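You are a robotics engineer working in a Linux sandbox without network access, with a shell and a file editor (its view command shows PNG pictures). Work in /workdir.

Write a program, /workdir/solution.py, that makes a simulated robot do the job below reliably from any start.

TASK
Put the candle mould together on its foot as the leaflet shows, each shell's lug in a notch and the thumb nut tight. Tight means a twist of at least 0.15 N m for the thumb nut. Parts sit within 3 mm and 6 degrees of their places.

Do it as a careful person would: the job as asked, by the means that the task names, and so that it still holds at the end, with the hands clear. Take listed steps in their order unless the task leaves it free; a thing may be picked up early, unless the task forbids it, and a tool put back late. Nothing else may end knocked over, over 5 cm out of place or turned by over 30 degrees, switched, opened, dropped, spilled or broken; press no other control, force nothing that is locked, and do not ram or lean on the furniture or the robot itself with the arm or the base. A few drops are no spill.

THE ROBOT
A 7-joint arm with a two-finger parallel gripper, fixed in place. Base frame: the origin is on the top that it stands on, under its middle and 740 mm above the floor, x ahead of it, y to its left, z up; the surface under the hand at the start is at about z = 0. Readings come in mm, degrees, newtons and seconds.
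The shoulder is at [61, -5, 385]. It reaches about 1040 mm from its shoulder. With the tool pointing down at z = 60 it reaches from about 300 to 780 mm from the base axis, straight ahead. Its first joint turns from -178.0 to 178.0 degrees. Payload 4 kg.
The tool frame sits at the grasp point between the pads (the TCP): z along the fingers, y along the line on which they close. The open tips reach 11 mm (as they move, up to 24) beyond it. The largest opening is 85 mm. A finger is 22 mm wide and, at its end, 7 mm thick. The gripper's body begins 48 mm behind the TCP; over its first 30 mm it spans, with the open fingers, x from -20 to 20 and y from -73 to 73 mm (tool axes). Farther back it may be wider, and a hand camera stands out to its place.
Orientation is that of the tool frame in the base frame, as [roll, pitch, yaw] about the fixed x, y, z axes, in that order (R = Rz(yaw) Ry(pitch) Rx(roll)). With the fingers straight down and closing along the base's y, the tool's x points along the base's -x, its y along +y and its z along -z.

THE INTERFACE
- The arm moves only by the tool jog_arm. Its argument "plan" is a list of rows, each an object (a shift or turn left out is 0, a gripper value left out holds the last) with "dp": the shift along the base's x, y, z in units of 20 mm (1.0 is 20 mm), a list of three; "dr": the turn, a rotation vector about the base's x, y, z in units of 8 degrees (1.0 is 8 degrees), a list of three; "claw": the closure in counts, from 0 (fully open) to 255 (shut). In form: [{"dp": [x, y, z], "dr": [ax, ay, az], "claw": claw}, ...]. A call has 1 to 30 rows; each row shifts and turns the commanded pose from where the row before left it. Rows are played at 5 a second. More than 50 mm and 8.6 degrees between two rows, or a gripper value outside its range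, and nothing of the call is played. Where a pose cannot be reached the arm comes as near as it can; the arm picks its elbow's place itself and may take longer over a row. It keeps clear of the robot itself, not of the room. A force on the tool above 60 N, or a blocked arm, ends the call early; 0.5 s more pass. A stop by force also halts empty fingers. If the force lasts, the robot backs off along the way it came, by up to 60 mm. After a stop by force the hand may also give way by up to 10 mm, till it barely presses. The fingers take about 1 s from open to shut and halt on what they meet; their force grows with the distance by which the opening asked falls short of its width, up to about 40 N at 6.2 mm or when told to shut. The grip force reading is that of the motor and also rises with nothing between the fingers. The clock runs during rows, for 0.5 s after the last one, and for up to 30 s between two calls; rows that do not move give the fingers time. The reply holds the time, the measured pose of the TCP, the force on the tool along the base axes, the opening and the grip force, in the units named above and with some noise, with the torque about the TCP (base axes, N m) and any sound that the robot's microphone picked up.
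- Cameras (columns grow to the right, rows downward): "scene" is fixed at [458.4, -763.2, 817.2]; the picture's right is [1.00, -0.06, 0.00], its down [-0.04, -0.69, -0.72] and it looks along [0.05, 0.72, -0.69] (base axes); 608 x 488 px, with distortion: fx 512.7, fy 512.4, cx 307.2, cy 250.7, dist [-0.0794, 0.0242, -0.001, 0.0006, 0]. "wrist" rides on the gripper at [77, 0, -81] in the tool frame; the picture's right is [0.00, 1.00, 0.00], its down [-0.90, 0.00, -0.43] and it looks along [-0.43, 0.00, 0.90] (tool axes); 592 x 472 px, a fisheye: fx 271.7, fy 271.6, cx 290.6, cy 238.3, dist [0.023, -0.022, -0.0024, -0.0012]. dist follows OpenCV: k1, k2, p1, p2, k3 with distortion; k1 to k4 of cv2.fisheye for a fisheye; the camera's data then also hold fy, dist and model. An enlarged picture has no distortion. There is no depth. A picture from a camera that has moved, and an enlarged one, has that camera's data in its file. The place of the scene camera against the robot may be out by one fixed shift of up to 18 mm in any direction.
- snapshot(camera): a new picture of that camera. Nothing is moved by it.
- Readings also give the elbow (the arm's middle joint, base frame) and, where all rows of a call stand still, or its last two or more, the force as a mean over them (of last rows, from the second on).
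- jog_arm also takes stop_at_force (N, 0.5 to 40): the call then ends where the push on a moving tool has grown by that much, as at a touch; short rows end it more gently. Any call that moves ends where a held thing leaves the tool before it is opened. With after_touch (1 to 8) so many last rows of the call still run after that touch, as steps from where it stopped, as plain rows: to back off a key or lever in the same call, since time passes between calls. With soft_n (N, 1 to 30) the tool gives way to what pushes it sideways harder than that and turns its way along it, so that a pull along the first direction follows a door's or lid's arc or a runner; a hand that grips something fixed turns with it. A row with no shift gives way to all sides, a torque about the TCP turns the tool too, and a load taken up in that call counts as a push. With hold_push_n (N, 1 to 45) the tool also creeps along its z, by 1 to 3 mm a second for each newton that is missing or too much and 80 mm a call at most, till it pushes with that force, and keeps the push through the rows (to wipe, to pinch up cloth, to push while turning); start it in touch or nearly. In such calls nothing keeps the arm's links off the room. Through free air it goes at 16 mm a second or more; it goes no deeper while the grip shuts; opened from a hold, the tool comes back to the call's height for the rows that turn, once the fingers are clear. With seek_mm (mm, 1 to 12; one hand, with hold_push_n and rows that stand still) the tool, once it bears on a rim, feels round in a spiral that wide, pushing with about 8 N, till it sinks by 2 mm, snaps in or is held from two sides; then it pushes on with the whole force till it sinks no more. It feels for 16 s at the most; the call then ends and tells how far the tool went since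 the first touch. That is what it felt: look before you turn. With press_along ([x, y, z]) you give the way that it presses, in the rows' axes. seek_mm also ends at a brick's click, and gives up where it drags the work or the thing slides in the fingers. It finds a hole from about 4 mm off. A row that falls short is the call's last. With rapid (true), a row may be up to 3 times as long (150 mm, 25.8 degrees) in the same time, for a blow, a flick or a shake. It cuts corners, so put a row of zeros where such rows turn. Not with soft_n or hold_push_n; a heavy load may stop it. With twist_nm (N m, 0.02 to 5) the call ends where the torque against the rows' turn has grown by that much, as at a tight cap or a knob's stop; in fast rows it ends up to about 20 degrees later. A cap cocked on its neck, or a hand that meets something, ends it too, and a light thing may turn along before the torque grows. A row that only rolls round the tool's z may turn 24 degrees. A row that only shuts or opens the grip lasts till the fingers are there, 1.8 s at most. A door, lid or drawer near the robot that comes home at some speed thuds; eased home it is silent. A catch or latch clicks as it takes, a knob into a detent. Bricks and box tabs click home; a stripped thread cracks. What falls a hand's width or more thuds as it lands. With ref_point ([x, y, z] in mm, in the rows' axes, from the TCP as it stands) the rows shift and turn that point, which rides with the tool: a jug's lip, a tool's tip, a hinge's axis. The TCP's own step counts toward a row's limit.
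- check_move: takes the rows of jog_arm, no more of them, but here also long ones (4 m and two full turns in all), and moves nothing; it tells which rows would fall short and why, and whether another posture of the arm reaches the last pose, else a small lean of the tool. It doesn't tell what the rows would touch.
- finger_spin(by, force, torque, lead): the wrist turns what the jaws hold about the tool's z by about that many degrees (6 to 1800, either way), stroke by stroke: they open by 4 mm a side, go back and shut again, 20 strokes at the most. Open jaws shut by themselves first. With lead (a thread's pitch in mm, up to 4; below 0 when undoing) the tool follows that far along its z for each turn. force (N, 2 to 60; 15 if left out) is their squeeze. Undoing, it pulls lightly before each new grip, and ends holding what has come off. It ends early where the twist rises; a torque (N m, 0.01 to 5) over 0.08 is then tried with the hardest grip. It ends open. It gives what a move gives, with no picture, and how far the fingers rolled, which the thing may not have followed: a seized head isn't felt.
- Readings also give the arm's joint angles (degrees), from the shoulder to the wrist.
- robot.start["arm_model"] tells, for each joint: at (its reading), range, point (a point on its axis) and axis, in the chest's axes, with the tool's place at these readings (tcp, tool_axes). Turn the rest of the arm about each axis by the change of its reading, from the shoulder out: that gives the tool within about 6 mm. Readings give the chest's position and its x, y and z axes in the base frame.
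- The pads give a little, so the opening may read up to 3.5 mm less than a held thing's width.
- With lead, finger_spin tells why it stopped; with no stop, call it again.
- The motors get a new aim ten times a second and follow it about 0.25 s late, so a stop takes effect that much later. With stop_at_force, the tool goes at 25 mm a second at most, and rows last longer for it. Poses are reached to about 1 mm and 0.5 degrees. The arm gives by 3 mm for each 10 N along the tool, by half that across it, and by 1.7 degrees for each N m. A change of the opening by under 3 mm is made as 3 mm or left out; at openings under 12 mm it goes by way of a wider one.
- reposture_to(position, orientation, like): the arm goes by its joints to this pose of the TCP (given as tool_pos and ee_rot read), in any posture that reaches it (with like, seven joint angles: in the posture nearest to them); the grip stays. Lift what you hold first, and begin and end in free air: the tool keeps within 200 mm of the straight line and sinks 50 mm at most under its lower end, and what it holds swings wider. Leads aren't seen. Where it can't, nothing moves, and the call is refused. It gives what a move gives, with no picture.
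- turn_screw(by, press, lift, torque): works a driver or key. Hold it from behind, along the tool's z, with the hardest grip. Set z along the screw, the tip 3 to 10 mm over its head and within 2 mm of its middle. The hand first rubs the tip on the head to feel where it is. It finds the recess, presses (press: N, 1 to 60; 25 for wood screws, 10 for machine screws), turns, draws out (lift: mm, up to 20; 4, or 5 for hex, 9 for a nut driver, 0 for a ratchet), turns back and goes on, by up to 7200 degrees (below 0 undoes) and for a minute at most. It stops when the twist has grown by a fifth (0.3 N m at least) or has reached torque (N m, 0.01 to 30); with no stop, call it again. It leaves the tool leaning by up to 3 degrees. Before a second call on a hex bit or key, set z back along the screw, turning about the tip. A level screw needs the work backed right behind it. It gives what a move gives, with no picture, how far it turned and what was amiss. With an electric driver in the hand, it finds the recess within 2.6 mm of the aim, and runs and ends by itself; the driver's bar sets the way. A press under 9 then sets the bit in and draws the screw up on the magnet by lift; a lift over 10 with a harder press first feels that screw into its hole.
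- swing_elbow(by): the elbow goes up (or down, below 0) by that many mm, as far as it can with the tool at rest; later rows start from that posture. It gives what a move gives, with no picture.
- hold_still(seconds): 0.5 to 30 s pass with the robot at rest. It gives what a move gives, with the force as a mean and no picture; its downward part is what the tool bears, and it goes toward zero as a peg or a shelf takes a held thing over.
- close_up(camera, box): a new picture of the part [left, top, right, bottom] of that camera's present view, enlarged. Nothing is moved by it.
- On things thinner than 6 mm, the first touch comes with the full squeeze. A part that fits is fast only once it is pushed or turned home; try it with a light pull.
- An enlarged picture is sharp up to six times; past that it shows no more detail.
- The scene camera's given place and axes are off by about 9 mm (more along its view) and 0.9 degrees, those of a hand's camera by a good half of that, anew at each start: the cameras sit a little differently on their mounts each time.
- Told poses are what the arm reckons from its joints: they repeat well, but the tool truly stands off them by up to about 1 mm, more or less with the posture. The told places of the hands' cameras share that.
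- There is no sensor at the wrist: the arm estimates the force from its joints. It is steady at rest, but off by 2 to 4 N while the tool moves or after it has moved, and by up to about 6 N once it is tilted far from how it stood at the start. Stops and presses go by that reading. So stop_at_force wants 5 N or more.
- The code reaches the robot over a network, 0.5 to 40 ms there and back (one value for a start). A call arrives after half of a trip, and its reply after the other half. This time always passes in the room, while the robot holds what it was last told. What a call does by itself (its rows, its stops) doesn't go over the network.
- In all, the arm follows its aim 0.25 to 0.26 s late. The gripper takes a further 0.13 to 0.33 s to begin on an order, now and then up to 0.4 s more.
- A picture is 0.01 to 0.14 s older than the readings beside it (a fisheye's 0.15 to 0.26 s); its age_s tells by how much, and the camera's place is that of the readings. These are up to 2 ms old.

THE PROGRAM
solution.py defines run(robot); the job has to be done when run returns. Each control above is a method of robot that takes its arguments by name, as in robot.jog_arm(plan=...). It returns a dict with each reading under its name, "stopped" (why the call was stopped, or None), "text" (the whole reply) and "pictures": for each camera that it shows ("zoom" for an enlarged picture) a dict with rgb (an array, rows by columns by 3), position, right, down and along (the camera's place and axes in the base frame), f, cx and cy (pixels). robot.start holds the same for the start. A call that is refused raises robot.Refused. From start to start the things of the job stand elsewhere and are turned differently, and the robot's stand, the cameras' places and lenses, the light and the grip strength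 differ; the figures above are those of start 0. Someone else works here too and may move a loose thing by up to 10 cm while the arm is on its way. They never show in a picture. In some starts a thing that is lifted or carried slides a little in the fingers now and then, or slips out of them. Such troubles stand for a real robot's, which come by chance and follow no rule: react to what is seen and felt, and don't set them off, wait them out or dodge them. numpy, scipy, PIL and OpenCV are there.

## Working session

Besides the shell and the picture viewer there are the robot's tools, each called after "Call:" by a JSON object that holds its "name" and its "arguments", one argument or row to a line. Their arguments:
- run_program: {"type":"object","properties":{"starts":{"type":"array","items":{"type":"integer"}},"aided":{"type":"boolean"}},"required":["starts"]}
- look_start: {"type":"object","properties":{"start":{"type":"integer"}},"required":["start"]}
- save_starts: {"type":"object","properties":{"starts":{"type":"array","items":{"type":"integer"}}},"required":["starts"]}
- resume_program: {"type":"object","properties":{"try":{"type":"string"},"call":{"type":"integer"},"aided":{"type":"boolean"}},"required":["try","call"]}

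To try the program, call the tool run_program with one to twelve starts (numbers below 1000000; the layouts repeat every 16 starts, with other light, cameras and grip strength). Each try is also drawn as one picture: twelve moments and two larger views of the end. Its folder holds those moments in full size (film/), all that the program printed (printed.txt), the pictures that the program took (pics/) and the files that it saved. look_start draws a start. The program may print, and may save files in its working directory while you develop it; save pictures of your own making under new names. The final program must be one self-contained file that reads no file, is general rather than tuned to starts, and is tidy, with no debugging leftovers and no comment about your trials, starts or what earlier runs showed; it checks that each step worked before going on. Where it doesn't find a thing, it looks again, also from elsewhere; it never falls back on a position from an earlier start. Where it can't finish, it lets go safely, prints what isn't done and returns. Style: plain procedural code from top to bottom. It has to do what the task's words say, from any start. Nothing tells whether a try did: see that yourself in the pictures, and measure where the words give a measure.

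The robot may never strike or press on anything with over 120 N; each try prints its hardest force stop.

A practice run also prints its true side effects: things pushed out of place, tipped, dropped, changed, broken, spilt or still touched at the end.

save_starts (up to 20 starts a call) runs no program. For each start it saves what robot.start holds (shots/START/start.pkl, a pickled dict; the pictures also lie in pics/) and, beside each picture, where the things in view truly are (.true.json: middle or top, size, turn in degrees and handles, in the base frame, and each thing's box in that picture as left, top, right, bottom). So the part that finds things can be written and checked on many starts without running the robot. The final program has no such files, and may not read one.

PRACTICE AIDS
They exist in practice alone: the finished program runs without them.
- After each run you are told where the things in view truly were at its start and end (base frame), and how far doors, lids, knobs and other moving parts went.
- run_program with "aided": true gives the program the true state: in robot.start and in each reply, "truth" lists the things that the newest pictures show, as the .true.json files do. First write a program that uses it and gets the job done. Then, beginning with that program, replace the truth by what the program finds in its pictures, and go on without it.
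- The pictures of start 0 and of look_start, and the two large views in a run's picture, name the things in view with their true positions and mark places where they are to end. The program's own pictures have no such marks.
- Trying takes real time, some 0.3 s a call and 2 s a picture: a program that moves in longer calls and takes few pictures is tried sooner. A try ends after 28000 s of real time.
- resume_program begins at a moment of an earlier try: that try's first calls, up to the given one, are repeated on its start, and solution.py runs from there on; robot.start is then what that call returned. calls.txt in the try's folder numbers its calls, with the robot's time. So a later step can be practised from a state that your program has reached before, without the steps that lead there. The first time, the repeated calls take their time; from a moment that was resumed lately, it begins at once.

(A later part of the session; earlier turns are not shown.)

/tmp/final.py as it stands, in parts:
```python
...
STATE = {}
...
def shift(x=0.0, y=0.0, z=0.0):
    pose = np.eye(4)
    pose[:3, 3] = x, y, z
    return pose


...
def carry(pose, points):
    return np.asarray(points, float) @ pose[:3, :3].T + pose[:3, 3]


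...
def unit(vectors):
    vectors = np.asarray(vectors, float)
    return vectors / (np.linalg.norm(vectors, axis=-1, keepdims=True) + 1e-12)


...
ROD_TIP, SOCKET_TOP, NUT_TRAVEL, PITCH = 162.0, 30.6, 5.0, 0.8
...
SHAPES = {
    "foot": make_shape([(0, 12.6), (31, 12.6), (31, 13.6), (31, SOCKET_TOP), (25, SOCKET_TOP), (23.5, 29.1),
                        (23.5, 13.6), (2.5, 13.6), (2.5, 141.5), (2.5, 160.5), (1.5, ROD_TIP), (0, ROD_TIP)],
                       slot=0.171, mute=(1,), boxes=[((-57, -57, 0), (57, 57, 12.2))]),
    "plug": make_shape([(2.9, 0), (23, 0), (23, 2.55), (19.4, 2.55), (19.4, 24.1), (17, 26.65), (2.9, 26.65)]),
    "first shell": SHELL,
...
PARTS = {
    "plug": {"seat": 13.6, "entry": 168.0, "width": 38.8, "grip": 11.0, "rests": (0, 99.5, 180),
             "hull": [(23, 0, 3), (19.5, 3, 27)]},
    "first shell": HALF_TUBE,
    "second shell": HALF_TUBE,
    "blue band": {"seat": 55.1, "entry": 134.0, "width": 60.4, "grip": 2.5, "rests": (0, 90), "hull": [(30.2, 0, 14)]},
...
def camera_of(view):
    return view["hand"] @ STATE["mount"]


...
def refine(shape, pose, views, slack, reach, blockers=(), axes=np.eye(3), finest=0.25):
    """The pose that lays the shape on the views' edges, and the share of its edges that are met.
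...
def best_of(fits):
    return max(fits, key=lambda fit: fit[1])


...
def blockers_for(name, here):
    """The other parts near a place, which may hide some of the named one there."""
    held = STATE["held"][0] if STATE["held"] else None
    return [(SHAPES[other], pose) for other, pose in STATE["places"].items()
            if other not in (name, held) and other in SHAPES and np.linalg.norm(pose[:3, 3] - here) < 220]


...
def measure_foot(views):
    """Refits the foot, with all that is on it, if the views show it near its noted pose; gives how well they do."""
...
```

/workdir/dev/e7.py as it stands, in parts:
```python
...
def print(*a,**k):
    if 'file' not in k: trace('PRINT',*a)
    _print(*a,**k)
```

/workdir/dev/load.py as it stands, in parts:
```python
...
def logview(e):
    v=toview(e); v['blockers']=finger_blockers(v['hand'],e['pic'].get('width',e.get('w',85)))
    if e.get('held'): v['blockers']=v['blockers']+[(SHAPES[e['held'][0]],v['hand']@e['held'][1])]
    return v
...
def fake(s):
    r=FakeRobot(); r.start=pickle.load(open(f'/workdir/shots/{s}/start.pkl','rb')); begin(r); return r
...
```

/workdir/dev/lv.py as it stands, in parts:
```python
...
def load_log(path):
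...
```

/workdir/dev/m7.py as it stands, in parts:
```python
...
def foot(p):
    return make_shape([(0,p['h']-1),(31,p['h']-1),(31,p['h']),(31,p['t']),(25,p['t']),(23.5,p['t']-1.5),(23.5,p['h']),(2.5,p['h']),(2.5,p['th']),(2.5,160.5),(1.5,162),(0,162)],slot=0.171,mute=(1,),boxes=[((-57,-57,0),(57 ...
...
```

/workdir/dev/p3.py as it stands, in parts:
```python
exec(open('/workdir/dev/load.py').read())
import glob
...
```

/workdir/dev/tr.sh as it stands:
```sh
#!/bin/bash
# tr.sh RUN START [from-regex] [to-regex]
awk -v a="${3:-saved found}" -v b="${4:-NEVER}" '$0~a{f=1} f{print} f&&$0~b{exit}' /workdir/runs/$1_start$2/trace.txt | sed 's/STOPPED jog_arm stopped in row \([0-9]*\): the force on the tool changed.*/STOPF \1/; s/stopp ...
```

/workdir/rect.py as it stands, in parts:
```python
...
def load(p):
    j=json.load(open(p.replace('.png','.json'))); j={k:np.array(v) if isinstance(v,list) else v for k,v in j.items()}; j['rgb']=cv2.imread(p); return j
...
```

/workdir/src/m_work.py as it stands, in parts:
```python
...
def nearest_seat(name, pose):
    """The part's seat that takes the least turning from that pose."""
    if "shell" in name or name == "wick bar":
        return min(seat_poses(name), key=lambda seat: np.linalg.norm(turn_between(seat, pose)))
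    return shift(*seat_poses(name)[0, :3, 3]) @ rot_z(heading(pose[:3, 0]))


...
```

```bash
cd /workdir && W=200 dev/tr.sh 037 211 "saved found" | grep -v "push " | head -120
```

```text
[261 c107] saved found
[261 c107] plan plug None 7.64 45 38.8 False [30.44 50.48 0.0 111.39 119.57 -51.97 -22.44] [2.34 48.48 0.0 86.58 149.88 -81.71 -30.05]
[282 c115] part plug [0.89] 0.9 [1.57 1.14 2.39] [233.3 407.59 7.16] -44.96
[284 c117] part plug [0.67] 0.89 [-0.01 -0.04 0.2] [233.29 407.54 7.36] -44.97
[288 c119]   feel [-0.72 0.7 -0.67] [-3.0 -0.4 -0.4]
[290 c120] gripped 34.7 25.7 [-2.6 -0.6 2.0]
[294 c124] in hand plug 0.86 [0.25 0.89 0.23] [-0.32 0.55 0.29] w 34.4 25.5
[300 c129] foot [0.61] [1.6 1.95 3.04] 152.81 tip [325.24 211.68 165.31]
[302 c131] in hand plug 0.8 [-0.02 -0.06 0.03] [-0.25 -0.2 0.36] w 34.4 25.5
[303 c132]   feel [-0.09 0.07 -0.16] [-3.4 -0.5 -1.5]
[304 c133]   feel [0.52 -0.74 -0.06] [-2.3 0.6 -0.1]
[311 c138]   feel [-0.34 -0.16 0.14] [-2.6 0.8 -0.6]
[316 c139]   feel [0.25 0.11 0.34] [-2.4 -0.2 -0.4]
[319 c140]   feel [0.21 -0.33 0.04] [-3.3 0.1 -0.8]
[344 c159] STOPF 11
[345 c160] STOPF 4
[345 c160]   feel [-0.01 -0.55 4.17] [-2.3 -0.1 -0.1] SF
[373 c184] STOPPED jog_arm stopped in row 7: the held thing left the tool
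[373 c184] pressed -2.43
[382 c190] foot [0.52] [-2.82 -0.99 -0.83] 152.69 tip [322.58 210.78 164.47]
[382 c191] CHECK plug 0.66 [-0.1 0.03 1.34] lean 0.47 yaw -0.0
[382 c191] saved plug
[382 c191] plan first shell None 6.04 45 45.9 False [30.68 42.23 0.0 127.02 122.79 -50.13 -12.85] [9.75 48.23 0.0 72.22 154.42 -97.62 -31.64]
[396 c196] part first shell [0.77] 0.78 [0.48 1.08 0.44] [132.74 331.57 2.5] -35.51
[398 c198] part first shell [0.73] 0.69 [-0.03 0.05 0.44] [132.71 331.61 2.94] -35.54
[401 c200]   feel [-0.47 -0.13 0.76] [-2.1 0.7 0.1]
[403 c201] gripped 45.9 24.9 [-2.0 1.0 0.6]
[407 c205] in hand first shell 0.86 [0.03 0.13 -0.08] [-0.18 0.21 0.63] w 45.9 24.7
[413 c210] foot [0.57] [2.45 1.05 1.84] 152.83 tip [324.36 212.19 166.32]
[416 c212] in hand first shell 0.69 [0.01 -0.1 0.02] [-0.04 0.04 0.07] w 45.9 24.8
[422 c213]   feel [0.0 -0.46 -1.33] [-2.1 0.4 -0.8]
[422 c214] in hand first shell 0.78 [0.17 -0.07 -0.08] [-0.03 0.04 0.11] w 45.9 25.1
[423 c215]   feel [0.37 -0.17 0.14] [-2.4 1.0 -0.1]
[429 c220]   feel [0.24 -0.22 0.64] [-2.6 -0.3 -1.7]
[432 c221]   feel [0.73 -0.9 -0.56] [-1.8 0.2 -0.1]
[448 c227] foot [0.37 0.38] [0.35 -4.49 -0.6] 152.37 tip [324.74 207.86 165.71]
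[448 c228] CHECK first shell 0.6 [-1.11 1.2 -0.81] lean 0.32 yaw 1.02
[448 c228] saved first_shell
[448 c228] plan second shell None 5.32 15 45.9 False [42.31 48.41 0.0 80.4 -19.46 51.63 97.57] [23.47 26.68 0.0 96.47 -12.57 66.98 134.84]
[468 c237] part second shell [0.76] 0.76 [2.72 0.03 1.33] [414.18 456.99 2.62] 127.51
[470 c239] part second shell [0.66] 0.76 [-0.21 -0.26 0.84] [413.98 456.73 3.46] 127.83
[474 c241]   feel [-0.17 0.6 0.29] [-1.2 0.9 1.6]
[475 c242] gripped 45.9 23.1 [-0.2 -0.2 1.2]
[479 c246] in hand second shell 0.69 [0.14 0.79 0.58] [0.5 -0.41 0.27] w 45.9 23.3
[485 c251] foot [0.19 0.56] [-0.56 5.27 -0.1] 152.73 tip [324.37 212.32 165.62]
[487 c253] in hand second shell 0.71 [-0.03 0.07 -0.01] [-0.13 -0.05 0.25] w 45.9 23.3
[493 c254]   feel [0.58 -0.43 1.21] [-1.1 -0.4 0.9]
[493 c255] in hand second shell 0.7 [0.01 -0.06 -0.12] [0.06 0.0 -0.22] w 45.9 23.7
[495 c256]   feel [-0.06 -0.18 -0.41] [-0.6 -0.5 -0.5]
[501 c261]   feel [-0.02 -0.14 0.29] [-1.9 1.1 0.0]
[503 c262] STOPF 8
[506 c264] STOPF 4
[506 c264]   feel [-0.45 -0.43 14.29] [-1.1 0.2 2.0] SF
[519 c271] foot [0.5] [-1.88 -1.66 -2.89] 152.56 tip [322.6 210.41 162.73]
[519 c272] CHECK second shell 0.69 [1.29 0.58 1.38] lean 0.37 yaw 0.29
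[519 c272] saved second_shell
[519 c272] plan blue band None 8.43 45 60.4 False [-78.62 48.25 0.0 123.46 129.76 -49.96 -9.01] [-5.28 43.48 0.0 99.23 143.99 -72.83 -30.03]
[538 c280] part blue band [0.86] 0.86 [1.82 -1.4 1.4] [323.34 -163.19 7.16] -134.95
[540 c282] part blue band [0.66] 0.91 [-0.04 0.01 -0.01] [323.3 -163.18 7.15] -134.95
[544 c284]   feel [0.2 -0.29 0.47] [1.0 -0.8 0.5]
[545 c285] gripped 60.5 23.5 [1.1 -0.9 1.1]
[550 c289] in hand blue band 0.81 [-0.27 1.3 -0.08] [0.01 -0.78 0.09] w 60.5 23.5
[557 c294] foot [0.43] [2.25 1.13 0.51] 153.67 tip [324.25 212.1 163.24]
[560 c296] in hand blue band 0.83 [-0.01 -0.03 -0.02] [-0.03 1.04 -0.26] w 60.5 23.4
[562 c297]   feel [-0.04 -0.22 -0.83] [-2.2 0.1 -1.7]
[562 c298] in hand blue band 0.79 [0.02 -0.0 -0.03] [-0.0 0.02 -0.01] w 60.5 24.2
[564 c299]   feel [-0.03 0.43 -0.17] [-2.6 -0.5 -2.0]
[570 c304]   feel [0.06 -0.19 -0.37] [-2.3 0.1 0.0]
[573 c305] STOPF 10
[575 c307] STOPF 3
[575 c307]   feel [-0.19 -0.35 10.13] [-2.0 -0.5 -2.9] SF
[580 c311] in hand blue band 0.81 [-0.11 -0.02 -0.67] [0.06 -6.76 0.55] w 60.1 24.1
[586 c317] foot [0.52] [1.27 -1.32 0.3] 152.89 tip [326.14 210.65 163.54]
[588 c319] in hand blue band 0.8 [0.04 0.03 -0.05] [0.03 0.03 0.25] w 60.1 23.9
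[591 c320]   feel [0.23 0.19 0.16] [-2.6 0.4 -2.0]
[591 c321] in hand blue band 0.75 [0.13 -0.02 -0.19] [0.02 -0.95 0.19] w 60.1 23.8
[592 c322]   feel [0.0 0.51 0.22] [-3.7 0.1 -0.7]
[599 c327]   feel [0.94 -0.12 0.52] [-1.6 0.5 -0.4]
[602 c328]   feel [0.17 -0.12 0.42] [-3.2 -0.8 -1.1]
[605 c329]   feel [0.02 -0.45 1.42] [-2.2 -1.4 2.1]
[624 c338] foot [0.33 0.34] [-3.7 1.56 0.31] 152.59 tip [322.49 212.33 163.85]
[624 c339] CHECK blue band 0.89 [1.07 0.48 -0.12] lean 0.21 yaw -0.0
[624 c339] saved blue_band
[624 c339] plan yellow band None 6.62 -25 56.0 False [-19.41 42.59 0.0 110.02 -5.64 52.14 -6.22] [15.13 21.56 0.0 110.06 -18.02 68.49 -32.91]
[637 c346] part yellow band [0.85] 0.86 [0.4 -0.6 2.76] [326.57 -61.72 5.71] 149.96
[639 c348] part yellow band [0.44 0.44] 0.02 [0.12 -0.07 0.17] [326.69 -61.79 5.88] 150.0
[639 c348] PRINT The yellow band is not where it was seen.
[655 c359] yellow band spots [[[296.0 -112.0] 0.23999999463558197] [[116.0 108.0] 0.009999999776482582] [[328.0 116.0] 0.009999999776482582] [[120.0 -72.0] 0.009999999776482582]]
[664 c365] inspect yellow band [296.0 -112.0] 0 0 1 0.55 [294.87 -112.85 1.9] -0.05 loose 0.56 0.84
[664 c365] inspect yellow band [296.0 -112.0] 90 0 1 0.16 [299.42 -110.46 32.0] -121.33 loose 0.19 81.22
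[664 c365] inspect yellow band [296.0 -112.0] 20 0 1 0.33 [292.72 -115.01 11.59] -10.54 loose 0.48 1.91
[664 c365] inspect yellow band [296.0 -112.0] 40 0 1 0.23 [302.65 -112.06 22.3] -123.78 loose 0.25 29.83
[664 c365] plan yellow band 0 7.53 30 56.0 True [-52.35 41.55 0.0 119.07 155.18 -46.7 -16.22] [-49.66 44.85 0.0 108.07 130.8 -41.18 -43.54]
[684 c371] part yellow band [0.63] 0.64 [1.85 0.8 2.22] [296.73 -112.05 4.12] -90.05
[686 c373] part yellow band [0.83] 0.91 [-0.21 -0.67 2.93] [296.52 -112.72 7.06] -90.05
[690 c375]   feel [-0.03 -0.02 -0.25] [-2.4 -0.6 -1.2]
[691 c376] gripped 55.5 21.0 [-1.7 -1.6 -1.2]
[699 c382] in hand yellow band 0.87 [-0.48 0.69 0.33] [-0.02 0.14 -0.12] w 55.5 21.7
[704 c384]   feel [0.99 -0.8 1.51] [-0.2 0.9 2.6]
[729 c397] yellow band spots [[[480.0 -192.0] 0.23000000417232513] [[428.0 496.0] 0.11999999731779099] [[432.0 680.0] 0.009999999776482582] [[72.0 568.0] 0.009999999776482582]]
[737 c403] inspect yellow band [480.0 -192.0] 0 0 1 0.51 [481.08 -199.81 -0.87] -0.01 loose 0.51 0.64
[737 c403] inspect yellow band [480.0 -192.0] 90 0 1 0.21 [477.06 -198.66 27.24] 117.75 loose 0.21 90.07
[737 c403] inspect yellow band [480.0 -192.0] 20 0 1 0.25 [479.81 -197.6 9.09] -51.49 loose 0.26 20.24
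[737 c403] inspect yellow band [480.0 -192.0] 40 0 1 0.24 [485.35 -202.33 18.54] 120.49 loose 0.25 39.23
[737 c403] plan yellow band None 5.66 30 56.0 False [-46.05 52.01 0.0 87.98 -29.61 60.11 140.61] [9.4 35.81 0.0 95.78 -24.82 70.07 141.25]
[748 c408] part yellow band [0.91] 0.92 [1.02 -0.43 3.36] [482.11 -200.24 2.49] -105.0
[750 c410] part yellow band [0.82] 0.94 [-0.16 -0.11 0.42] [481.95 -200.35 2.91] -105.01
[754 c412]   feel [-0.8 0.48 -0.02] [-0.8 1.3 0.4]
[756 c413] gripped 54.9 25.6 [-0.9 1.3 0.6]
[760 c417] in hand yellow band 0.77 [-0.68 0.04 0.25] [-0.05 0.13 -0.24] w 54.9 25.4
[770 c424] foot [0.56] [3.25 -0.38 0.45] 152.9 tip [325.57 212.05 164.31]
[773 c426] in hand yellow band 0.84 [0.26 -0.07 -0.2] [0.06 0.63 0.3] w 54.9 24.6
[776 c427]   feel [0.42 -0.21 0.12] [-3.3 0.3 -0.6]
[776 c428] in hand yellow band 0.83 [0.02 -0.01 -0.06] [0.04 0.14 0.2] w 54.9 25.6
[777 c429]   feel [0.09 0.38 0.14] [-2.1 -0.8 -2.2]
[783 c434]   feel [0.02 0.67 -0.66] [-1.5 0.4 -0.3]
[785 c435]   feel [0.34 0.26 0.54] [-2.2 0.1 -0.6]
[788 c436]   feel [-0.03 -0.46 0.94] [-1.7 -0.9 1.1]
[799 c442] foot [0.43] [-2.4 -1.15 -1.31] 153.11 tip [322.79 210.74 162.99]
[799 c443] CHECK yellow band 0.92 [0.04 0.92 0.77] lean 0.36 yaw 0.0
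```

```bash
cd /workdir && W=200 dev/tr.sh 037 207 "saved yellow_band" | grep -v "push \|feel" | cut -c1-170 | head -90; echo; W=170 dev/tr.sh 037 204 "saved first_shell" "saved second" | grep -v "push \|feel"
```

```text
[664 c397] saved yellow_band
[664 c397] plan collar None 5.15 15 59.0 False [-28.54 63.7 0.0 52.21 -4.59 49.61 16.06] [-38.45 23.71 0.0 106.39 -19.31 51.02 99.63]
[675 c402] part collar [0.9] 0.9 [0.07 -0.25 0.27] [735.36 -339.62 -0.43] 164.99
[677 c404] part collar [0.47 0.47] 0.04 [-0.0 0.0 0.04] [735.36 -339.62 -0.4] 164.99
[677 c404] PRINT The collar is not where it was seen.
[699 c414] collar spots [[[784.0 -364.0] 0.38999998569488525] [[824.0 -40.0] 0.009999999776482582] [[824.0 72.0] 0.009999999776482582] [[928.0 -440.0] 0.00999999977648258
[709 c419] inspect collar [784.0 -364.0] 0 0 1 0.85 [780.49 -362.39 -0.5] 0.02 loose 0.85 0.2
[709 c419] plan collar None 5.14 30 59.0 False [-37.59 68.82 0.0 46.41 -31.27 49.95 69.91] [-43.93 40.65 0.0 86.11 -26.02 72.61 134.9]
[718 c424] part collar [0.91] 0.91 [0.28 -0.09 0.1] [780.76 -362.48 -0.4] -164.98
[721 c426] part collar [0.88] 0.89 [0.0 -0.07 0.16] [780.77 -362.55 -0.24] -164.97
[726 c429] gripped 58.5 28.1 [0.7 -3.1 1.8]
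[731 c433] in hand collar 0.83 [-0.19 0.91 0.11] [0.03 0.54 0.15] w 58.5 28.2
[738 c438] foot [0.65] [0.44 0.98 1.38] 33.96 tip [441.87 -113.76 163.25]
[741 c440] in hand collar 0.81 [0.01 -0.03 -0.01] [0.11 -0.14 0.52] w 58.5 28.5
[743 c442] in hand collar 0.8 [0.01 0.02 0.01] [-0.05 -0.03 -0.21] w 58.5 28.1
[760 c455] foot [0.61] [-0.17 -0.41 -0.76] 34.01 tip [441.56 -113.85 162.49]
[760 c456] CHECK collar 0.8 [0.77 0.38 -0.01] lean 0.26 yaw -0.0
[760 c456] saved collar
[760 c456] plan wick bar None 5.91 0 18.0 False [-25.7 49.39 0.0 83.59 0.03 47.04 -19.46] [-24.45 22.28 0.0 103.15 0.06 54.71 58.42]
[775 c462] part wick bar [0.89] 0.89 [-0.08 -0.14 -0.48] [555.36 -237.19 4.62] 134.81
[777 c464] part wick bar [0.88] 0.89 [-0.04 0.01 -0.2] [555.31 -237.18 4.42] 134.76
[782 c467] gripped 17.9 32.0 [2.7 -0.5 -0.8]
[787 c471] in hand wick bar 0.84 [-0.34 0.96 0.18] [0.02 -0.42 0.15] w 17.9 31.5
[790 c472] STOPPED reposture_to the held thing left the tool
[790 c472] TEXT ['heard: thud']
[792 c473] PRINT The wick bar has left the fingers.
[792 c473] LOST 8.4 0.1 [472.43 -192.61 223.57]
[803 c480] wick bar spots [[[476.0 -192.0] 0.3199999928474426] [[312.0 148.0] 0.019999999552965164] [[160.0 16.0] 0.009999999776482582] [[160.0 -44.0] 0.00999999977648258
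[810 c486] inspect wick bar [476.0 -192.0] 0 0 1 0.73 [478.44 -190.47 0.29] 17.47 loose 0.75 0.62
[810 c486] plan wick bar 0 10.35 45 72 False [-41.83 71.67 0.0 49.66 -21.4 98.74 153.79] [-67.43 67.82 0.0 59.36 -34.3 85.13 140.58]
[828 c491] part wick bar [0.89] 0.9 [0.15 0.43 -1.3] [478.6 -190.04 -1.0] -162.48
[830 c493] part wick bar [0.82] 0.93 [0.19 -0.11 0.63] [478.78 -190.15 -0.37] -162.54
[835 c496] gripped 72.0 31.3 [1.4 -2.4 1.7]
[843 c502] in hand wick bar 0.93 [0.49 0.28 0.13] [0.05 1.37 -0.07] w 72.0 31.4
[870 c516] wick bar spots [[[440.0 -360.0] 0.28999999165534973] [[192.0 -124.0] 0.009999999776482582] [[164.0 -80.0] 0.009999999776482582] [[488.0 -192.0] 0.0099999997764
[875 c520] inspect wick bar [440.0 -360.0] 0 0 1 0.85 [438.9 -360.28 0.03] 149.85 loose 0.86 0.26
[875 c520] plan wick bar None 4.19 0 18.0 False [-43.7 46.81 0.0 89.77 0.0 43.4 13.54] [-24.45 22.28 0.0 103.15 0.06 54.71 58.42]
[883 c525] part wick bar [0.91] 0.91 [-0.13 -0.3 -0.64] [438.77 -360.59 -0.61] 149.88
[885 c527] part wick bar [0.9] 0.89 [-0.03 0.01 -0.13] [438.74 -360.58 -0.74] 150.0
[891 c530] gripped 17.9 31.6 [0.5 0.0 -1.3]
[895 c534] in hand wick bar 0.84 [-0.05 0.25 -0.45] [0.11 0.2 -0.14] w 17.9 32.0
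[901 c539] foot [0.71] [0.2 0.07 1.1] 33.97 tip [441.58 -114.1 163.59]
[904 c541] in hand wick bar 0.79 [0.03 -0.0 0.15] [-0.04 -0.52 -0.03] w 17.9 32.3
[920 c554] foot [0.57] [-0.1 0.32 -0.32] 33.85 tip [441.79 -113.8 163.26]
[920 c555] CHECK wick bar 0.79 [-1.6 -0.08 1.27] lean 1.55 yaw 0.33
[920 c555] saved wick_bar
[920 c555] plan thumb nut None 6.26 0 26.7 False [32.35 40.63 -35.0 120.01 43.74 32.7 -39.2] [-14.08 14.23 0.0 115.23 -0.1 50.77 -72.0]
[931 c561] part thumb nut [0.78] 0.78 [0.15 -0.24 -0.37] [260.14 309.84 0.08] -120.01
[933 c563] part thumb nut [0.78] 0.78 [-0.06 -0.02 -0.11] [260.08 309.82 -0.04] -120.01
[939 c566] gripped 26.9 29.8 [1.1 -0.3 -2.7]
[943 c569] STOPPED jog_arm stopped in row 5: the held thing left the tool
[944 c570] PRINT The thumb nut has left the fingers.
[944 c570] LOST 17.1 0.1 [260.8 309.93 96.96]
[961 c581] thumb nut spots [[[300.0 160.0] 0.5899999737739563] [[220.0 328.0] 0.3799999952316284] [[144.0 164.0] 0.25999999046325684] [[156.0 44.0] 0.25999999046325684]]
[970 c587] inspect thumb nut [300.0 160.0] 0 0 1 0.25 [308.42 159.56 4.98] -0.0 loose 0.25 1.74
[970 c587] inspect thumb nut [300.0 160.0] 90 0 1 0.2 [299.81 164.29 17.98] -123.49 loose 0.25 97.85
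[970 c587] inspect thumb nut [300.0 160.0] 180 0 1 0.12 [305.55 150.2 22.23] 180.0 loose 0.17 153.07
[970 c587] inspect thumb nut [300.0 160.0] 20 0 1 0.23 [306.01 163.89 8.03] -57.78 loose 0.23 19.16
[970 c587] inspect thumb nut [300.0 160.0] 40 0 1 0.21 [302.16 159.71 9.69] -108.79 loose 0.22 42.69
[981 c593] inspect thumb nut [220.0 328.0] 0 0 1 0.72 [219.89 327.97 -4.24] 0.0 loose 0.73 0.58
[981 c593] inspect thumb nut [220.0 328.0] 90 0 1 0.28 [218.83 329.35 14.4] -41.22 loose 0.28 92.35
[981 c593] inspect thumb nut [220.0 328.0] 180 0 1 0.7 [219.86 327.99 15.61] 180.0 loose 0.71 179.45
[981 c593] plan thumb nut 90 9.97 238 26.72 False [7.85 57.31 0.0 127.71 109.12 -56.23 5.58] [45.56 56.76 0.0 77.1 143.87 -60.49 126.65]
[1008 c603] part thumb nut [0.7] 0.7 [-0.05 0.62 0.3] [219.81 328.61 15.9] 120.0
[1010 c605] part thumb nut [0.6] 0.69 [0.36 -0.18 0.62] [220.18 328.43 16.52] 120.01
[1016 c608] gripped 26.9 30.1 [2.2 -2.2 1.4]
[1035 c617] in hand thumb nut 0.68 [-1.03 -0.05 0.91] [-0.02 -0.54 -0.28] w 26.9 30.3
[1061 c632] thumb nut spots [[[296.0 160.0] 0.6000000238418579] [[276.0 512.0] 0.3700000047683716] [[76.0 196.0] 0.20000000298023224] [[136.0 188.0] 0.18000000715255737]]
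[1072 c638] inspect thumb nut [296.0 160.0] 0 0 1 0.23 [308.39 159.26 4.36] -0.02 loose 0.23 3.84
[1072 c638] inspect thumb nut [296.0 160.0] 90 0 1 0.22 [300.19 163.67 17.05] -125.14 loose 0.24 99.62
[1072 c638] inspect thumb nut [296.0 160.0] 180 0 1 0.16 [295.02 158.26 18.68] 180.0 loose 0.22 170.45
[1072 c638] inspect thumb nut [296.0 160.0] 20 0 1 0.2 [308.4 154.26 7.07] 98.42 loose 0.21 15.53
[1072 c638] inspect thumb nut [296.0 160.0] 40 0 1 0.21 [293.98 158.26 8.61] -40.05 loose 0.21 40.27
[1084 c646] inspect thumb nut [276.0 512.0] 0 0 1 0.35 [271.7 515.29 0.88] -0.0 loose 0.35 0.45
[1084 c646] inspect thumb nut [276.0 512.0] 90 0 1 0.79 [283.61 508.59 14.34] 150.04 loose 0.79 89.4
[1084 c646] plan thumb nut 0 8.03 58 26.7 False [87.07 61.22 0.0 65.92 29.98 71.18 48.79] [85.68 77.79 0.0 45.96 40.7 99.52 -140.27]
[1098 c651] part thumb nut [0.81] 0.81 [-0.04 0.37 -0.62] [283.57 508.96 13.72] 150.61
[1101 c653] part thumb nut [0.68] 0.77 [0.17 0.12 -0.11] [283.74 509.08 13.61] -29.47
[1106 c656] gripped 26.3 29.7 [1.5 -1.3 -1.2]
[1124 c662] in hand thumb nut 0.74 [-0.23 0.36 0.45] [0.02 -0.17 0.28] w 26.3 29.5
[1153 c676] thumb nut spots [[[340.0 440.0] 0.5299999713897705] [[300.0 164.0] 0.5199999809265137] [[44.0 192.0] 0.23999999463558197] [[144.0 184.0] 0.17000000178813934]]
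[1159 c680] inspect thumb nut [340.0 440.0] 0 0 1 0.74 [339.91 440.65 -0.08] -0.01 loose 0.75 0.14
[1159 c680] plan thumb nut None 4.91 0 26.7 False [57.43 46.74 0.0 89.95 0.0 43.31 -72.44] [-8.7 19.46 0.0 107.44 -0.12 53.31 -137.38]
[1166 c685] part thumb nut [0.77] 0.77 [-0.06 -0.36 0.49] [339.85 440.29 0.42] 164.99
[1168 c687] part thumb nut [0.75] 0.77 [-0.0 0.03 -0.31] [339.84 440.32 0.11] 164.99
[1174 c690] gripped 26.3 34.6 [1.1 -0.5 -1.5]
[1178 c694] in hand thumb nut 0.79 [-0.13 0.51 0.19] [0.07 -0.23 0.0] w 26.3 34.7
[1188 c700] foot [0.61] [-1.03 -0.05 0.54] 34.06 tip [441.17 -113.8 163.8]
[1191 c702] in hand thumb nut 0.68 [0.1 0.05 -0.04] [0.04 0.51 -0.0] w 26.3 34.9
[1202 c709] STOPF 16

[388 c236] saved first_shell
[388 c236] plan second shell None 7.16 -15 45.9 False [-15.03 41.83 0.0 95.72 -21.22 45.61 -70.41] [-2.23 22.59 0.0 103.77 12.88 64.02 43.75]
[402 c242] part second shell [0.83] 0.83 [0.1 -0.19 0.32] [555.22 -29.05 0.61] 79.23
[403 c244] part second shell [0.68] 0.83 [-0.06 0.09 0.31] [555.16 -28.96 0.92] 79.73
[408 c247] gripped 46.0 24.7 [0.6 2.1 0.6]
[412 c251] in hand second shell 0.83 [-0.5 0.06 0.11] [0.22 -0.1 0.63] w 46.0 24.0
[416 c252] STOPPED reposture_to the held thing left the tool
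[416 c252] TEXT ['heard: thud']
[417 c253] PRINT The second shell has left the fingers.
[417 c253] LOST 36.0 0.1 [487.3 -39.24 103.98]
[427 c260] second shell spots [[[500.0 -64.0] 1.940000057220459] [[80.0 132.0] 0.8399999737739563] [[80.0 -112.0] 0.7599999904632568] [[52.0 -316.0] 0.7300000190734863]]
[431 c264] inspect second shell [500.0 -64.0] 0 0 1 0.11 [512.46 -37.3 0.27] -134.04 loose 0.18 10.39
[431 c264] inspect second shell [500.0 -64.0] 0 0 7 0.21 [554.66 -60.26 0.83] -135.6 loose 0.23 3.81
[431 c264] inspect second shell [500.0 -64.0] 95.4 0 7 0.21 [553.21 -110.79 32.84] -44.25 loose 0.22 97.56
[431 c264] inspect second shell [500.0 -64.0] -90 0 7 0.31 [473.37 -34.44 2.54] 98.44 loose 0.47 86.42
[431 c264] inspect second shell [500.0 -64.0] 95.4 25 7 0.22 [556.97 -108.1 29.44] -122.63 loose 0.25 95.98
[431 c264] inspect second shell [500.0 -64.0] 95.4 -25 7 0.19 [479.8 -36.27 34.88] -146.44 loose 0.21 89.53
[431 c264] inspect second shell [500.0 -64.0] 95.4 55 7 0.15 [558.75 -103.28 32.8] -130.92 loose 0.19 106.85
[431 c264] inspect second shell [500.0 -64.0] 95.4 -55 7 0.16 [481.48 -33.25 35.45] -137.4 loose 0.18 89.15
[431 c264] plan second shell -90 10.75 -75 51.8 True [-13.31 48.0 0.0 88.52 -5.64 54.21 152.33] [37.08 46.83 0.0 92.6 -18.68 48.09 126.37]
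[471 c269] part second shell [0.58] 0.58 [0.28 0.52 0.9] [474.39 -35.09 1.25] 114.22
[473 c271] part second shell [0.57] 0.61 [0.07 0.12 0.13] [474.46 -34.97 1.38] 113.81
[478 c274] gripped 50.0 23.3 [-2.2 0.2 1.8]
[486 c280] in hand second shell 0.62 [0.06 0.29 1.84] [0.03 -4.15 -0.04] w 49.6 23.6
[512 c294] second shell spots [[[364.0 364.0] 1.8200000524520874] [[76.0 136.0] 0.8299999833106995] [[336.0 -112.0] 0.7099999785423279] [[348.0 8.0] 0.6899999976158142]]
[518 c298] inspect second shell [364.0 364.0] 0 0 1 0.09 [361.16 384.35 -0.65] -72.39 loose 0.12 5.35
[518 c298] inspect second shell [364.0 364.0] 0 0 7 0.1 [397.15 381.73 0.51] -122.23 loose 0.16 7.09
[518 c298] inspect second shell [364.0 364.0] 95.4 0 7 0.2 [427.5 337.26 32.45] -29.47 loose 0.23 82.8
[518 c298] inspect second shell [364.0 364.0] -90 0 7 0.55 [331.12 387.26 -0.2] 124.2 loose 0.56 89.64
[518 c298] plan second shell 0 7.47 70 45.9 False [30.19 50.46 0.0 85.69 -20.88 55.95 -46.49] [76.27 74.5 35.0 78.22 7.68 90.26 -139.98]
[550 c303] part second shell [0.66] 0.66 [0.83 -0.03 0.72] [331.95 387.24 0.52] 121.27
[553 c305] part second shell [0.67] 0.7 [-0.17 0.09 0.1] [331.78 387.32 0.62] -179.76
[558 c308] gripped 43.2 21.1 [-1.6 -0.4 0.8]
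[571 c316]   wide 0.13 [0.23 0.42 0.39 0.15 0.13]
[571 c316] in hand second shell 0.37 [20.15 -0.01 30.37] [-0.01 40.0 0.21] w 42.4 15.9
[577 c318] STOPF 11
[580 c320] STOPF 3
[581 c321] PRINT The second shell has left the fingers.
[581 c321] LOST 36.0 0.0 [360.1 104.71 5.18]
[598 c330] second shell spots [[[352.0 84.0] 1.7000000476837158] [[340.0 -84.0] 0.9100000262260437] [[140.0 -72.0] 0.8199999928474426] [[76.0 172.0] 0.6899999976158142]]
[602 c334] inspect second shell [352.0 84.0] 0 0 1 0.65 [356.05 81.45 1.35] 83.28 loose 0.65 0.09
[602 c334] plan second shell None 9.47 -25 45.9 False [-16.21 29.08 0.0 135.49 -53.43 31.28 -30.5] [4.68 29.67 0.0 95.76 17.65 74.12 35.76]
[612 c339] part second shell [0.88] 0.88 [0.04 0.3 -0.51] [356.08 81.75 0.84] 83.3
[614 c341] part second shell [0.75] 0.87 [-0.04 -0.1 0.01] [356.05 81.65 0.85] 83.6
[619 c344] gripped 46.0 24.2 [3.3 1.3 1.9]
[623 c348] in hand second shell 0.82 [-0.47 0.78 0.52] [0.65 0.21 0.41] w 46.0 24.7
[628 c350] STOPPED reposture_to the held thing left the tool
[628 c350] TEXT ['heard: thud']
[630 c351] PRINT The second shell has left the fingers.
[630 c351] LOST 36.0 0.1 [352.14 43.47 211.53]
[640 c358] second shell spots [[[276.0 128.0] 2.0999999046325684] [[348.0 -80.0] 0.7799999713897705] [[336.0 -456.0] 0.7599999904632568] [[256.0 -180.0] 0.75]]
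[649 c364] inspect second shell [276.0 128.0] 0 0 1 0.12 [288.37 136.21 0.79] -133.04 loose 0.17 5.66
[649 c364] inspect second shell [276.0 128.0] 0 0 7 0.12 [288.37 136.21 0.79] -133.04 loose 0.17 5.66
[649 c364] inspect second shell [276.0 128.0] 95.4 0 7 0.55 [309.57 113.75 30.38] -29.33 loose 0.76 95.36
[649 c364] plan second shell 0 15.89 -70 45.9 False [79.49 37.12 0.0 133.98 -141.16 -33.83 35.56] [-8.54 63.3 0.0 106.72 -49.13 76.39 -8.02]
[676 c370] part second shell [0.84] 0.84 [0.1 -0.47 -0.09] [309.74 113.46 33.12] -92.52
[678 c372] part second shell [0.82] 0.84 [-0.06 0.03 -0.04] [309.68 113.49 33.08] -93.76
[684 c375] gripped 46.0 24.4 [-0.1 2.6 2.0]
[689 c380] STOPPED reposture_to refused
[700 c386] in hand second shell 0.79 [-1.33 0.71 1.88] [0.1 -3.02 -0.17] w 46.0 23.8
[721 c400] second shell spots [[[300.0 252.0] 1.8200000524520874] [[180.0 -48.0] 0.8999999761581421] [[-156.0 -252.0] 0.7300000190734863] [[-244.0 -316.0] 0.7099999785423
[726 c404] inspect second shell [300.0 252.0] 0 0 1 0.7 [308.74 245.92 0.65] 120.67 loose 0.7 0.04
[726 c404] plan second shell None 6.03 -25 45.9 False [17.67 32.65 0.0 124.76 -43.33 36.87 -38.66] [4.68 29.67 0.0 95.76 17.65 74.12 35.76]
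[737 c409] part second shell [0.87] 0.87 [-0.48 0.32 0.12] [308.26 246.24 0.77] 120.59
[738 c411] part second shell [0.81] 0.88 [0.11 0.07 -0.01] [308.37 246.31 0.76] 120.55
[744 c414] gripped 46.0 24.7 [-1.4 0.9 -0.1]
[748 c418] in hand second shell 0.82 [-0.35 0.59 -0.01] [0.33 0.05 0.11] w 46.0 25.2
[757 c424] foot [0.54] [-0.22 -0.29 0.43] 48.16 tip [388.69 -42.37 163.44]
[758 c426] in hand second shell 0.8 [0.01 -0.05 0.02] [0.04 0.04 0.13] w 46.0 24.9
[764 c428] in hand second shell 0.77 [0.07 0.0 0.07] [-0.05 0.35 -0.08] w 46.0 25.3
[773 c435] STOPF 7
[776 c437] STOPF 4
[787 c444] foot [0.55] [0.53 0.72 -0.6] 47.83 tip [388.45 -41.85 162.84]
[787 c445] CHECK second shell 0.64 [0.82 0.18 0.49] lean 0.39 yaw -0.25
[787 c445] saved second_shell
```

```bash
cd /workdir && W=170 dev/tr.sh 037 211 "." "saved found" | head -40; grep -h "calibrated" runs/03[2-7]*/trace.txt | sed 's/ cpu[0-9]*//' | cut -c1-140; for d in runs/03[267]_*; do echo -n "$d "; grep -c "calibration view" $d/trace.txt; done | awk '{printf "%s:%s ", substr($1,6), $2}'
```

```text
[22 c19] leaflet [[[540.0 144.0] -90.0 0.72] [[652.0 -36.0] -18.0 0.51] [[316.0 524.0] 39.0 0.24]]
[22 c19] foot [[[328.0 216.0] 63.0 0.84] [[484.0 308.0] 3.0 0.15] [[48.0 148.0] 0.0 0.15]]
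[43 c25] calibration view 330 15 0 0.68 [330.84 210.12 3.73]
[46 c28] calibration view 300 40 90 0.56 [329.53 211.51 -2.66]
[49 c31] calibration view 250 50 120 0.52 [323.67 208.3 1.04]
[54 c34] calibration view 240 50 180 0.48 [324.08 210.04 0.6]
[63 c38] calibration view 330 45 215 0.49 [324.75 209.35 1.31]
[66 c41] calibration view 250 46 270 0.48 [323.06 209.88 0.21]
[69 c44] calibration view 230 25 340 0.51 [322.19 209.69 -0.96]
[69 c44] calibrated [0.42 0.46] [75.27 -6.51 -82.34] [0.05 0.07 0.01] [323.04 210.08 0.26] 152.77
[69 c44] leaflet [[[536.0 136.0] -90.0 0.79] [[648.0 -40.0] -18.0 0.52] [[320.0 340.0] 144.0 0.24]]
[69 c44] tray [[[288.0 436.0] 0.0 0.73] [[276.0 -104.0] 87.0 0.73] [[296.0 196.0] 0.0 0.37]]
[89 c50] tray 0 1.66 [290.17 431.5 0.49] 91.92
[89 c50]   peg 0.0
[89 c50]   peg 0.06
[89 c50]   peg 1.0
[89 c50]   peg 0.99
[101 c58] tray 1 1.62 [274.71 -109.83 0.38] 86.97
[101 c58]   peg 0.03
[101 c58]   peg 0.0
[101 c58]   peg 0.0
[101 c58]   peg 0.53
[101 c58] plug spots [[[228.0 408.0] 0.41999998688697815] [[228.0 -256.0] 0.019999999552965164] [[324.0 -160.0] 0.019999999552965164] [[328.0 -64.0] 0.019999999552965164]
[111 c64] inspect plug [228.0 408.0] 0 0 1 0.72 [231.73 406.45 4.77] 0.02 loose 0.73 0.42
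[111 c64] blue band spots [[[320.0 -164.0] 0.11999999731779099] [[228.0 -256.0] 0.019999999552965164] [[424.0 444.0] 0.009999999776482582] [[136.0 316.0] 0.00999999977648
[126 c71] inspect blue band [320.0 -164.0] 0 0 1 0.57 [321.52 -161.78 5.76] 0.04 loose 0.57 0.13
[126 c71] inspect blue band [320.0 -164.0] 90 0 1 0.14 [316.06 -182.92 35.86] 76.6 loose 0.16 91.97
[126 c71] inspect blue band [320.0 -164.0] 20 0 1 0.35 [322.59 -160.84 11.03] 11.79 loose 0.42 10.59
[126 c71] inspect blue band [320.0 -164.0] 40 0 1 0.24 [320.91 -163.15 25.23] 20.71 loose 0.25 36.38
[126 c71] yellow band spots [[[328.0 -56.0] 0.2800000011920929] [[344.0 556.0] 0.12999999523162842] [[228.0 -256.0] 0.019999999552965164] [[424.0 444.0] 0.009999999776482
[139 c77] inspect yellow band [328.0 -56.0] 0 0 1 0.54 [326.17 -61.12 2.94] -0.06 loose 0.54 0.66
[139 c77] inspect yellow band [328.0 -56.0] 90 0 1 0.15 [331.48 -58.91 32.92] -117.91 loose 0.16 81.53
[139 c77] inspect yellow band [328.0 -56.0] 20 0 1 0.33 [323.89 -62.73 12.22] -16.64 loose 0.42 18.82
[139 c77] inspect yellow band [328.0 -56.0] 40 0 1 0.23 [324.5 -65.98 20.42] 17.91 loose 0.25 33.13
[139 c77] collar spots [[[224.0 -248.0] 0.4399999976158142] [[424.0 444.0] 0.009999999776482582] [[136.0 320.0] 0.009999999776482582] [[228.0 -56.0] 0.009999999776482582]
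[153 c83] inspect collar [224.0 -248.0] 0 0 1 0.48 [225.53 -249.23 -3.09] 0.01 loose 0.49 0.9
[153 c83] inspect collar [224.0 -248.0] 85.6 0 1 0.14 [226.99 -251.19 26.4] 44.01 loose 0.17 76.61
[153 c83] inspect collar [224.0 -248.0] 180 0 1 0.27 [226.93 -247.01 19.54] -179.97 loose 0.29 171.36
[153 c83] inspect collar [224.0 -248.0] 20 0 1 0.29 [220.07 -249.43 6.09] -2.82 loose 0.5 0.42
[153 c83] inspect collar [224.0 -248.0] 40 0 1 0.22 [230.74 -240.16 18.62] -117.44 loose 0.26 29.07
[68 c42] calibrated [0.52, 0.47] [76.96, -1.5, -81.03] [0.01, -0.2, -0.01] [377.57, 8.86, 0.32] 61.4
[60 c39] calibrated [0.5, 0.56] [80.86, -2.94, -75.21] [-0.01, -0.38, -0.42] [349.22, -71.05, 0.28] 123.83
[59 c38] calibrated [0.45, 0.51] [70.18, 2.73, -70.1] [-0.17, 0.05, 0.69] [327.32, 28.09, 0.54] 132.68
[67 c44] calibrated [0.45, 0.5] [80.11, -0.06, -88.74] [0.14, -0.21, 0.29] [322.99, 211.2, 0.01] 153.46
[61 c38] calibrated [0.61, 0.52] [83.25, -0.22, -92.8] [0.08, 0.22, -0.11] [287.96, -83.34, 0.36] 38.15
[59 c38] calibrated [0.62, 0.53] [80.32, -2.19, -84.51] [0.03, -0.3, -0.27] [329.09, -94.11, 0.35] 62.96
[59 c39] calibrated [0.53, 0.47] [75.14, -0.11, -84.53] [-0.43, -0.08, -0.06] [279.41, 187.88, 0.33] 35.52
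[72 c44] calibrated [0.52, 0.45] [81.82, 1.31, -85.97] [-0.37, -0.61, 0.03] [365.9, -88.01, 0.27] 62.83
[58 c38] calibrated [0.56, 0.48] [82.41, -7.68, -79.3] [0.11, -0.12, 0.04] [325.09, -77.3, 0.17] 12.95
[69 c43] calibrated [0.51, 0.45] [75.58, 6.72, -79.07] [0.11, -0.16, 1.01] [388.29, -42.06, 0.29] 48.16
[59 c39] calibrated [0.45, 0.5] [80.82, -2.62, -83.57] [-0.11, -0.27, 0.27] [334.24, -39.04, 0.31] 127.4
[68 c43] calibrated [0.57, 0.51] [82.36, 0.32, -80.92] [0.39, 0.07, -0.38] [441.15, -114.07, 0.35] 34.09
[59 c38] calibrated [0.45, 0.5] [70.42, 2.37, -69.45] [-0.22, -0.02, 0.55] [327.25, 28.09, 0.53] 132.79
[67 c44] calibrated [0.45, 0.51] [79.79, -0.01, -89.06] [0.18, -0.12, 0.23] [323.08, 211.28, -0.04] 153.45
[120 c75] calibrated [0.55, 0.49] [77.81, 4.57, -79.2] [-0.08, -0.09, -0.17] [445.58, 5.34, 0.49] 64.3
[59 c39] calibrated [0.44, 0.49] [72.67, -0.75, -82.79] [-0.04, -0.57, 0.47] [350.3, -70.6, 0.42] 123.77
[60 c38] calibrated [0.43, 0.48] [85.2, -5.17, -89.12] [-0.06, 0.2, 0.29] [327.5, 30.0, 0.81] 132.94
[73 c44] calibrated [0.41, 0.47] [82.54, -0.47, -90.17] [-0.06, 0.75, -0.39] [322.75, 211.03, -0.16] 153.63
[66 c43] calibrated [0.5, 0.55] [78.13, 6.69, -78.51] [-0.16, -0.18, 0.24] [413.98, 4.63, 0.09] 126.7
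[58 c38] calibrated [0.59, 0.51] [78.78, 1.76, -78.39] [-0.18, -0.12, 0.52] [288.61, -84.83, 0.49] 37.87
[58 c38] calibrated [0.57, 0.5] [77.43, 7.22, -88.1] [-0.61, -0.67, -0.18] [327.43, -95.13, 0.34] 62.93
[60 c39] calibrated [0.59, 0.52] [76.74, -0.07, -85.07] [0.11, 0.25, -0.13] [280.06, 189.02, 0.2] 35.22
[64 c41] calibrated [0.46, 0.54] [82.12, -1.34, -90.12] [-0.33, -0.31, -0.19] [548.89, 197.7, 0.39] 97.53
[69 c43] calibrated [0.53, 0.46] [71.23, -5.69, -75.72] [-0.12, -0.12, 0.69] [366.63, -86.82, 0.74] 63.07
[63 c39] calibrated [0.58, 0.5] [76.61, 0.05, -85.08] [0.07, 0.27, 0.0] [279.98, 188.88, 0.08] 35.09
[60 c38] calibrated [0.49, 0.42] [77.0, 5.19, -89.18] [0.16, -0.55, -0.45] [324.27, -76.61, 0.38] 13.19
[62 c39] calibrated [0.52, 0.59] [77.5, 3.88, -76.27] [0.11, 0.57, -0.09] [311.7, -43.23, 0.38] 149.5
[72 c44] calibrated [0.56, 0.49] [75.54, 5.23, -78.09] [0.25, 0.33, 0.17] [388.32, -42.51, 1.1] 48.1
[73 c44] calibrated [0.46, 0.53] [78.42, 3.88, -75.55] [-0.11, -0.14, 0.35] [365.84, -88.91, 0.25] 162.75
[60 c38] calibrated [0.47, 0.52] [78.67, 2.48, -82.34] [0.19, -0.16, -0.04] [334.75, -38.27, 0.32] 127.56
[72 c44] calibrated [0.53, 0.49] [74.95, 0.6, -82.96] [0.3, 0.48, 0.07] [441.33, -113.95, 0.18] 33.84
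[126 c76] calibrated [0.51, 0.46] [74.89, 1.08, -77.34] [0.22, 0.16, -0.15] [381.47, -72.76, 0.8] 62.32
[61 c39] calibrated [0.43, 0.49] [73.24, -0.93, -82.95] [0.03, 0.16, -0.07] [349.0, -71.54, 0.4] 123.86
[63 c38] calibrated [0.46, 0.51] [73.49, -1.98, -74.74] [-0.42, 0.08, -0.36] [328.63, 29.39, 0.37] 133.03
[69 c44] calibrated [0.42, 0.46] [75.27, -6.51, -82.34] [0.05, 0.07, 0.01] [323.04, 210.08, 0.26] 152.77
[70 c44] calibrated [0.42, 0.47] [87.69, -0.82, -92.34] [-0.52, -0.09, 0.37] [412.78, 5.91, 0.31] 126.78
032_start176:7 032_start177:6 032_start178:6 032_start179:7 032_start181:6 032_start182:6 032_start183:6 032_start185:7 032_start186:6 032_start188:7 032_start190:6 032_start191:7 036_start178:6 036_start179:7 036_start192:11 036_start193:6 036_start194:6 036_start195:7 036_start196:7 036_start197:6 036_start198:6 036_start199:6 036_start200:7 036_start201:7 037_start199:6 037_start202:6 037_start203:6 037_start204:7 037_start205:7 037_start206:6 037_start207:7 037_start208:11 037_start209:6 037_start210:6 037_start211:7 037_start212:7 
```

```bash
cd /workdir && sed -n 60,200p dev/hooks.py | grep -n "CHECK" -B8 -A3 | head -40; cat > dev/q12.py <<'E'
exec(open('/workdir/dev/load.py').read())
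import re
def trace(*a): pass
fake(0); rows=[]
for d in sys.argv[2:]:
    L=load_log(d); by={e['calls']:e for e in L}
    for line in open(d+'/trace.txt'):
        m=re.match(r'\[\d+ c(\d+) cpu\d+\] CHECK ([a-z ]+) ([\d.]+)',line)
        if not m: continue
        c,name=int(m[1]),m[2]
        if c not in by or c-1 not in by: continue
        A,B=by[c-1],by[c]; STATE['mount']=A['mount']; STATE['places']=dict(A['places']); STATE['held']=None
        names=list(PARTS); STATE['fitted']=names[:names.index(name)]
        if name not in STATE['places']: continue
        a,b=logview(A),logview(B); foot=STATE['places']['foot']; P0=dict(STATE['places'])
        on=inverse(foot)@nearest_seat(name,P0[name])@shift(z=NUT_TRAVEL*(name=='thumb nut')); shape=SHAPES[name]
        def fit(view):
            seat=STATE['places']['foot']@on
            bl=[(SHAPES[o],STATE['places'][o]) for o in ['foot']+STATE['fitted']]
            pose,sc=best_of(refine(shape,shift(z=r)@seat,[view],(1,1,3,2,2,3),2.0,bl,finest=0.3) for r in (0,3,6))
            mid=shape['middle']; e=carry(pose,mid)-carry(seat,mid); w=unit(camera_of(view)[:3,3]-carry(seat,mid))
            k=e[:2]@w[:2]/(w[:2]@w[:2]); e2=e-k*w; er=inverse(seat)@pose
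            return [sc,np.hypot(*er[:2,3]),er[2,3],k,np.hypot(*e2[:2]),e2[2],np.degrees(np.arccos(w[2]))]
        r4=fit(b)
        s0=measure_foot([a]); r0=fit(b); STATE['places']=dict(P0)
        cam=camera_of(a); way=unit(carry(foot,[0,0,60])-cam[:3,3]); ac=unit(np.cross(way,[0,0,1])); ax=np.c_[ac,np.cross(way,ac),way]
        p,s1=refine(SHAPES['foot'],foot,[a],(3,3,.03,.02,.02,.02),2.0,blockers_for('foot',foot[:3,3]),ax)
        r1=fit(dict(b,hand=foot@inverse(p)@b['hand']))
        rows.append((d[-12:],c,name,s0,s1,r0,r1,r4))
pickle.dump(rows,open(sys.argv[1],'wb'))
E
nproc; (python3 dev/q12.py /tmp/q12a.pkl runs/036_* & python3 dev/q12.py /tmp/q12b.pkl runs/037_* ; wait) 2>&1 | tail -5
python3 - <<'E'
import pickle,numpy as np
np.set_printoptions(suppress=True,precision=2,linewidth=170)
R=pickle.load(open('/tmp/q12a.pkl','rb'))+pickle.load(open('/tmp/q12b.pkl','rb')); print(len(R))
print('foot scores',np.percentile([r[3] for r in R],[0,5,50]),np.percentile([r[4] for r in R],[0,5,50]))
for n in dict.fromkeys(r[2] for r in R):
    print(n)
    for k,t in ((5,'refit '),(6,'across'),(7,'none  ')):
        A=np.array([r[k] for r in R if r[2]==n])
        print('  ',t,len(A),'sc min %.2f'%A[:,0].min(),'lat max %.1f'%A[:,1].max(),'z %.1f..%.1f'%(A[:,2].min(),A[:,2].max()),'| depth %.1f..%.1f'%(A[:,3].min(),A[:,3].max()),'side %.1f'%A[:,4].max(),'z %.1f..%.1f sd %.2f'%(A[:,5].min(),A[:,5].max(),A[:,5].std()),'slant %d..%d'%(A[:,6].min(),A[:,6].max()))
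E
```

```text
2
Traceback (most recent call last):
  File "/workdir/dev/q12.py", line 13, in <module>
    names=list(PARTS); STATE['fitted']=names[:names.index(name)]
                                              ~~~~~~~~~~~^^^^^^
ValueError: 'wide second shell' is not in listTraceback (most recent call last):
  File "<stdin>", line 3, in <module>
FileNotFoundError: [Errno 2] No such file or directory: '/tmp/q12a.pkl'
```

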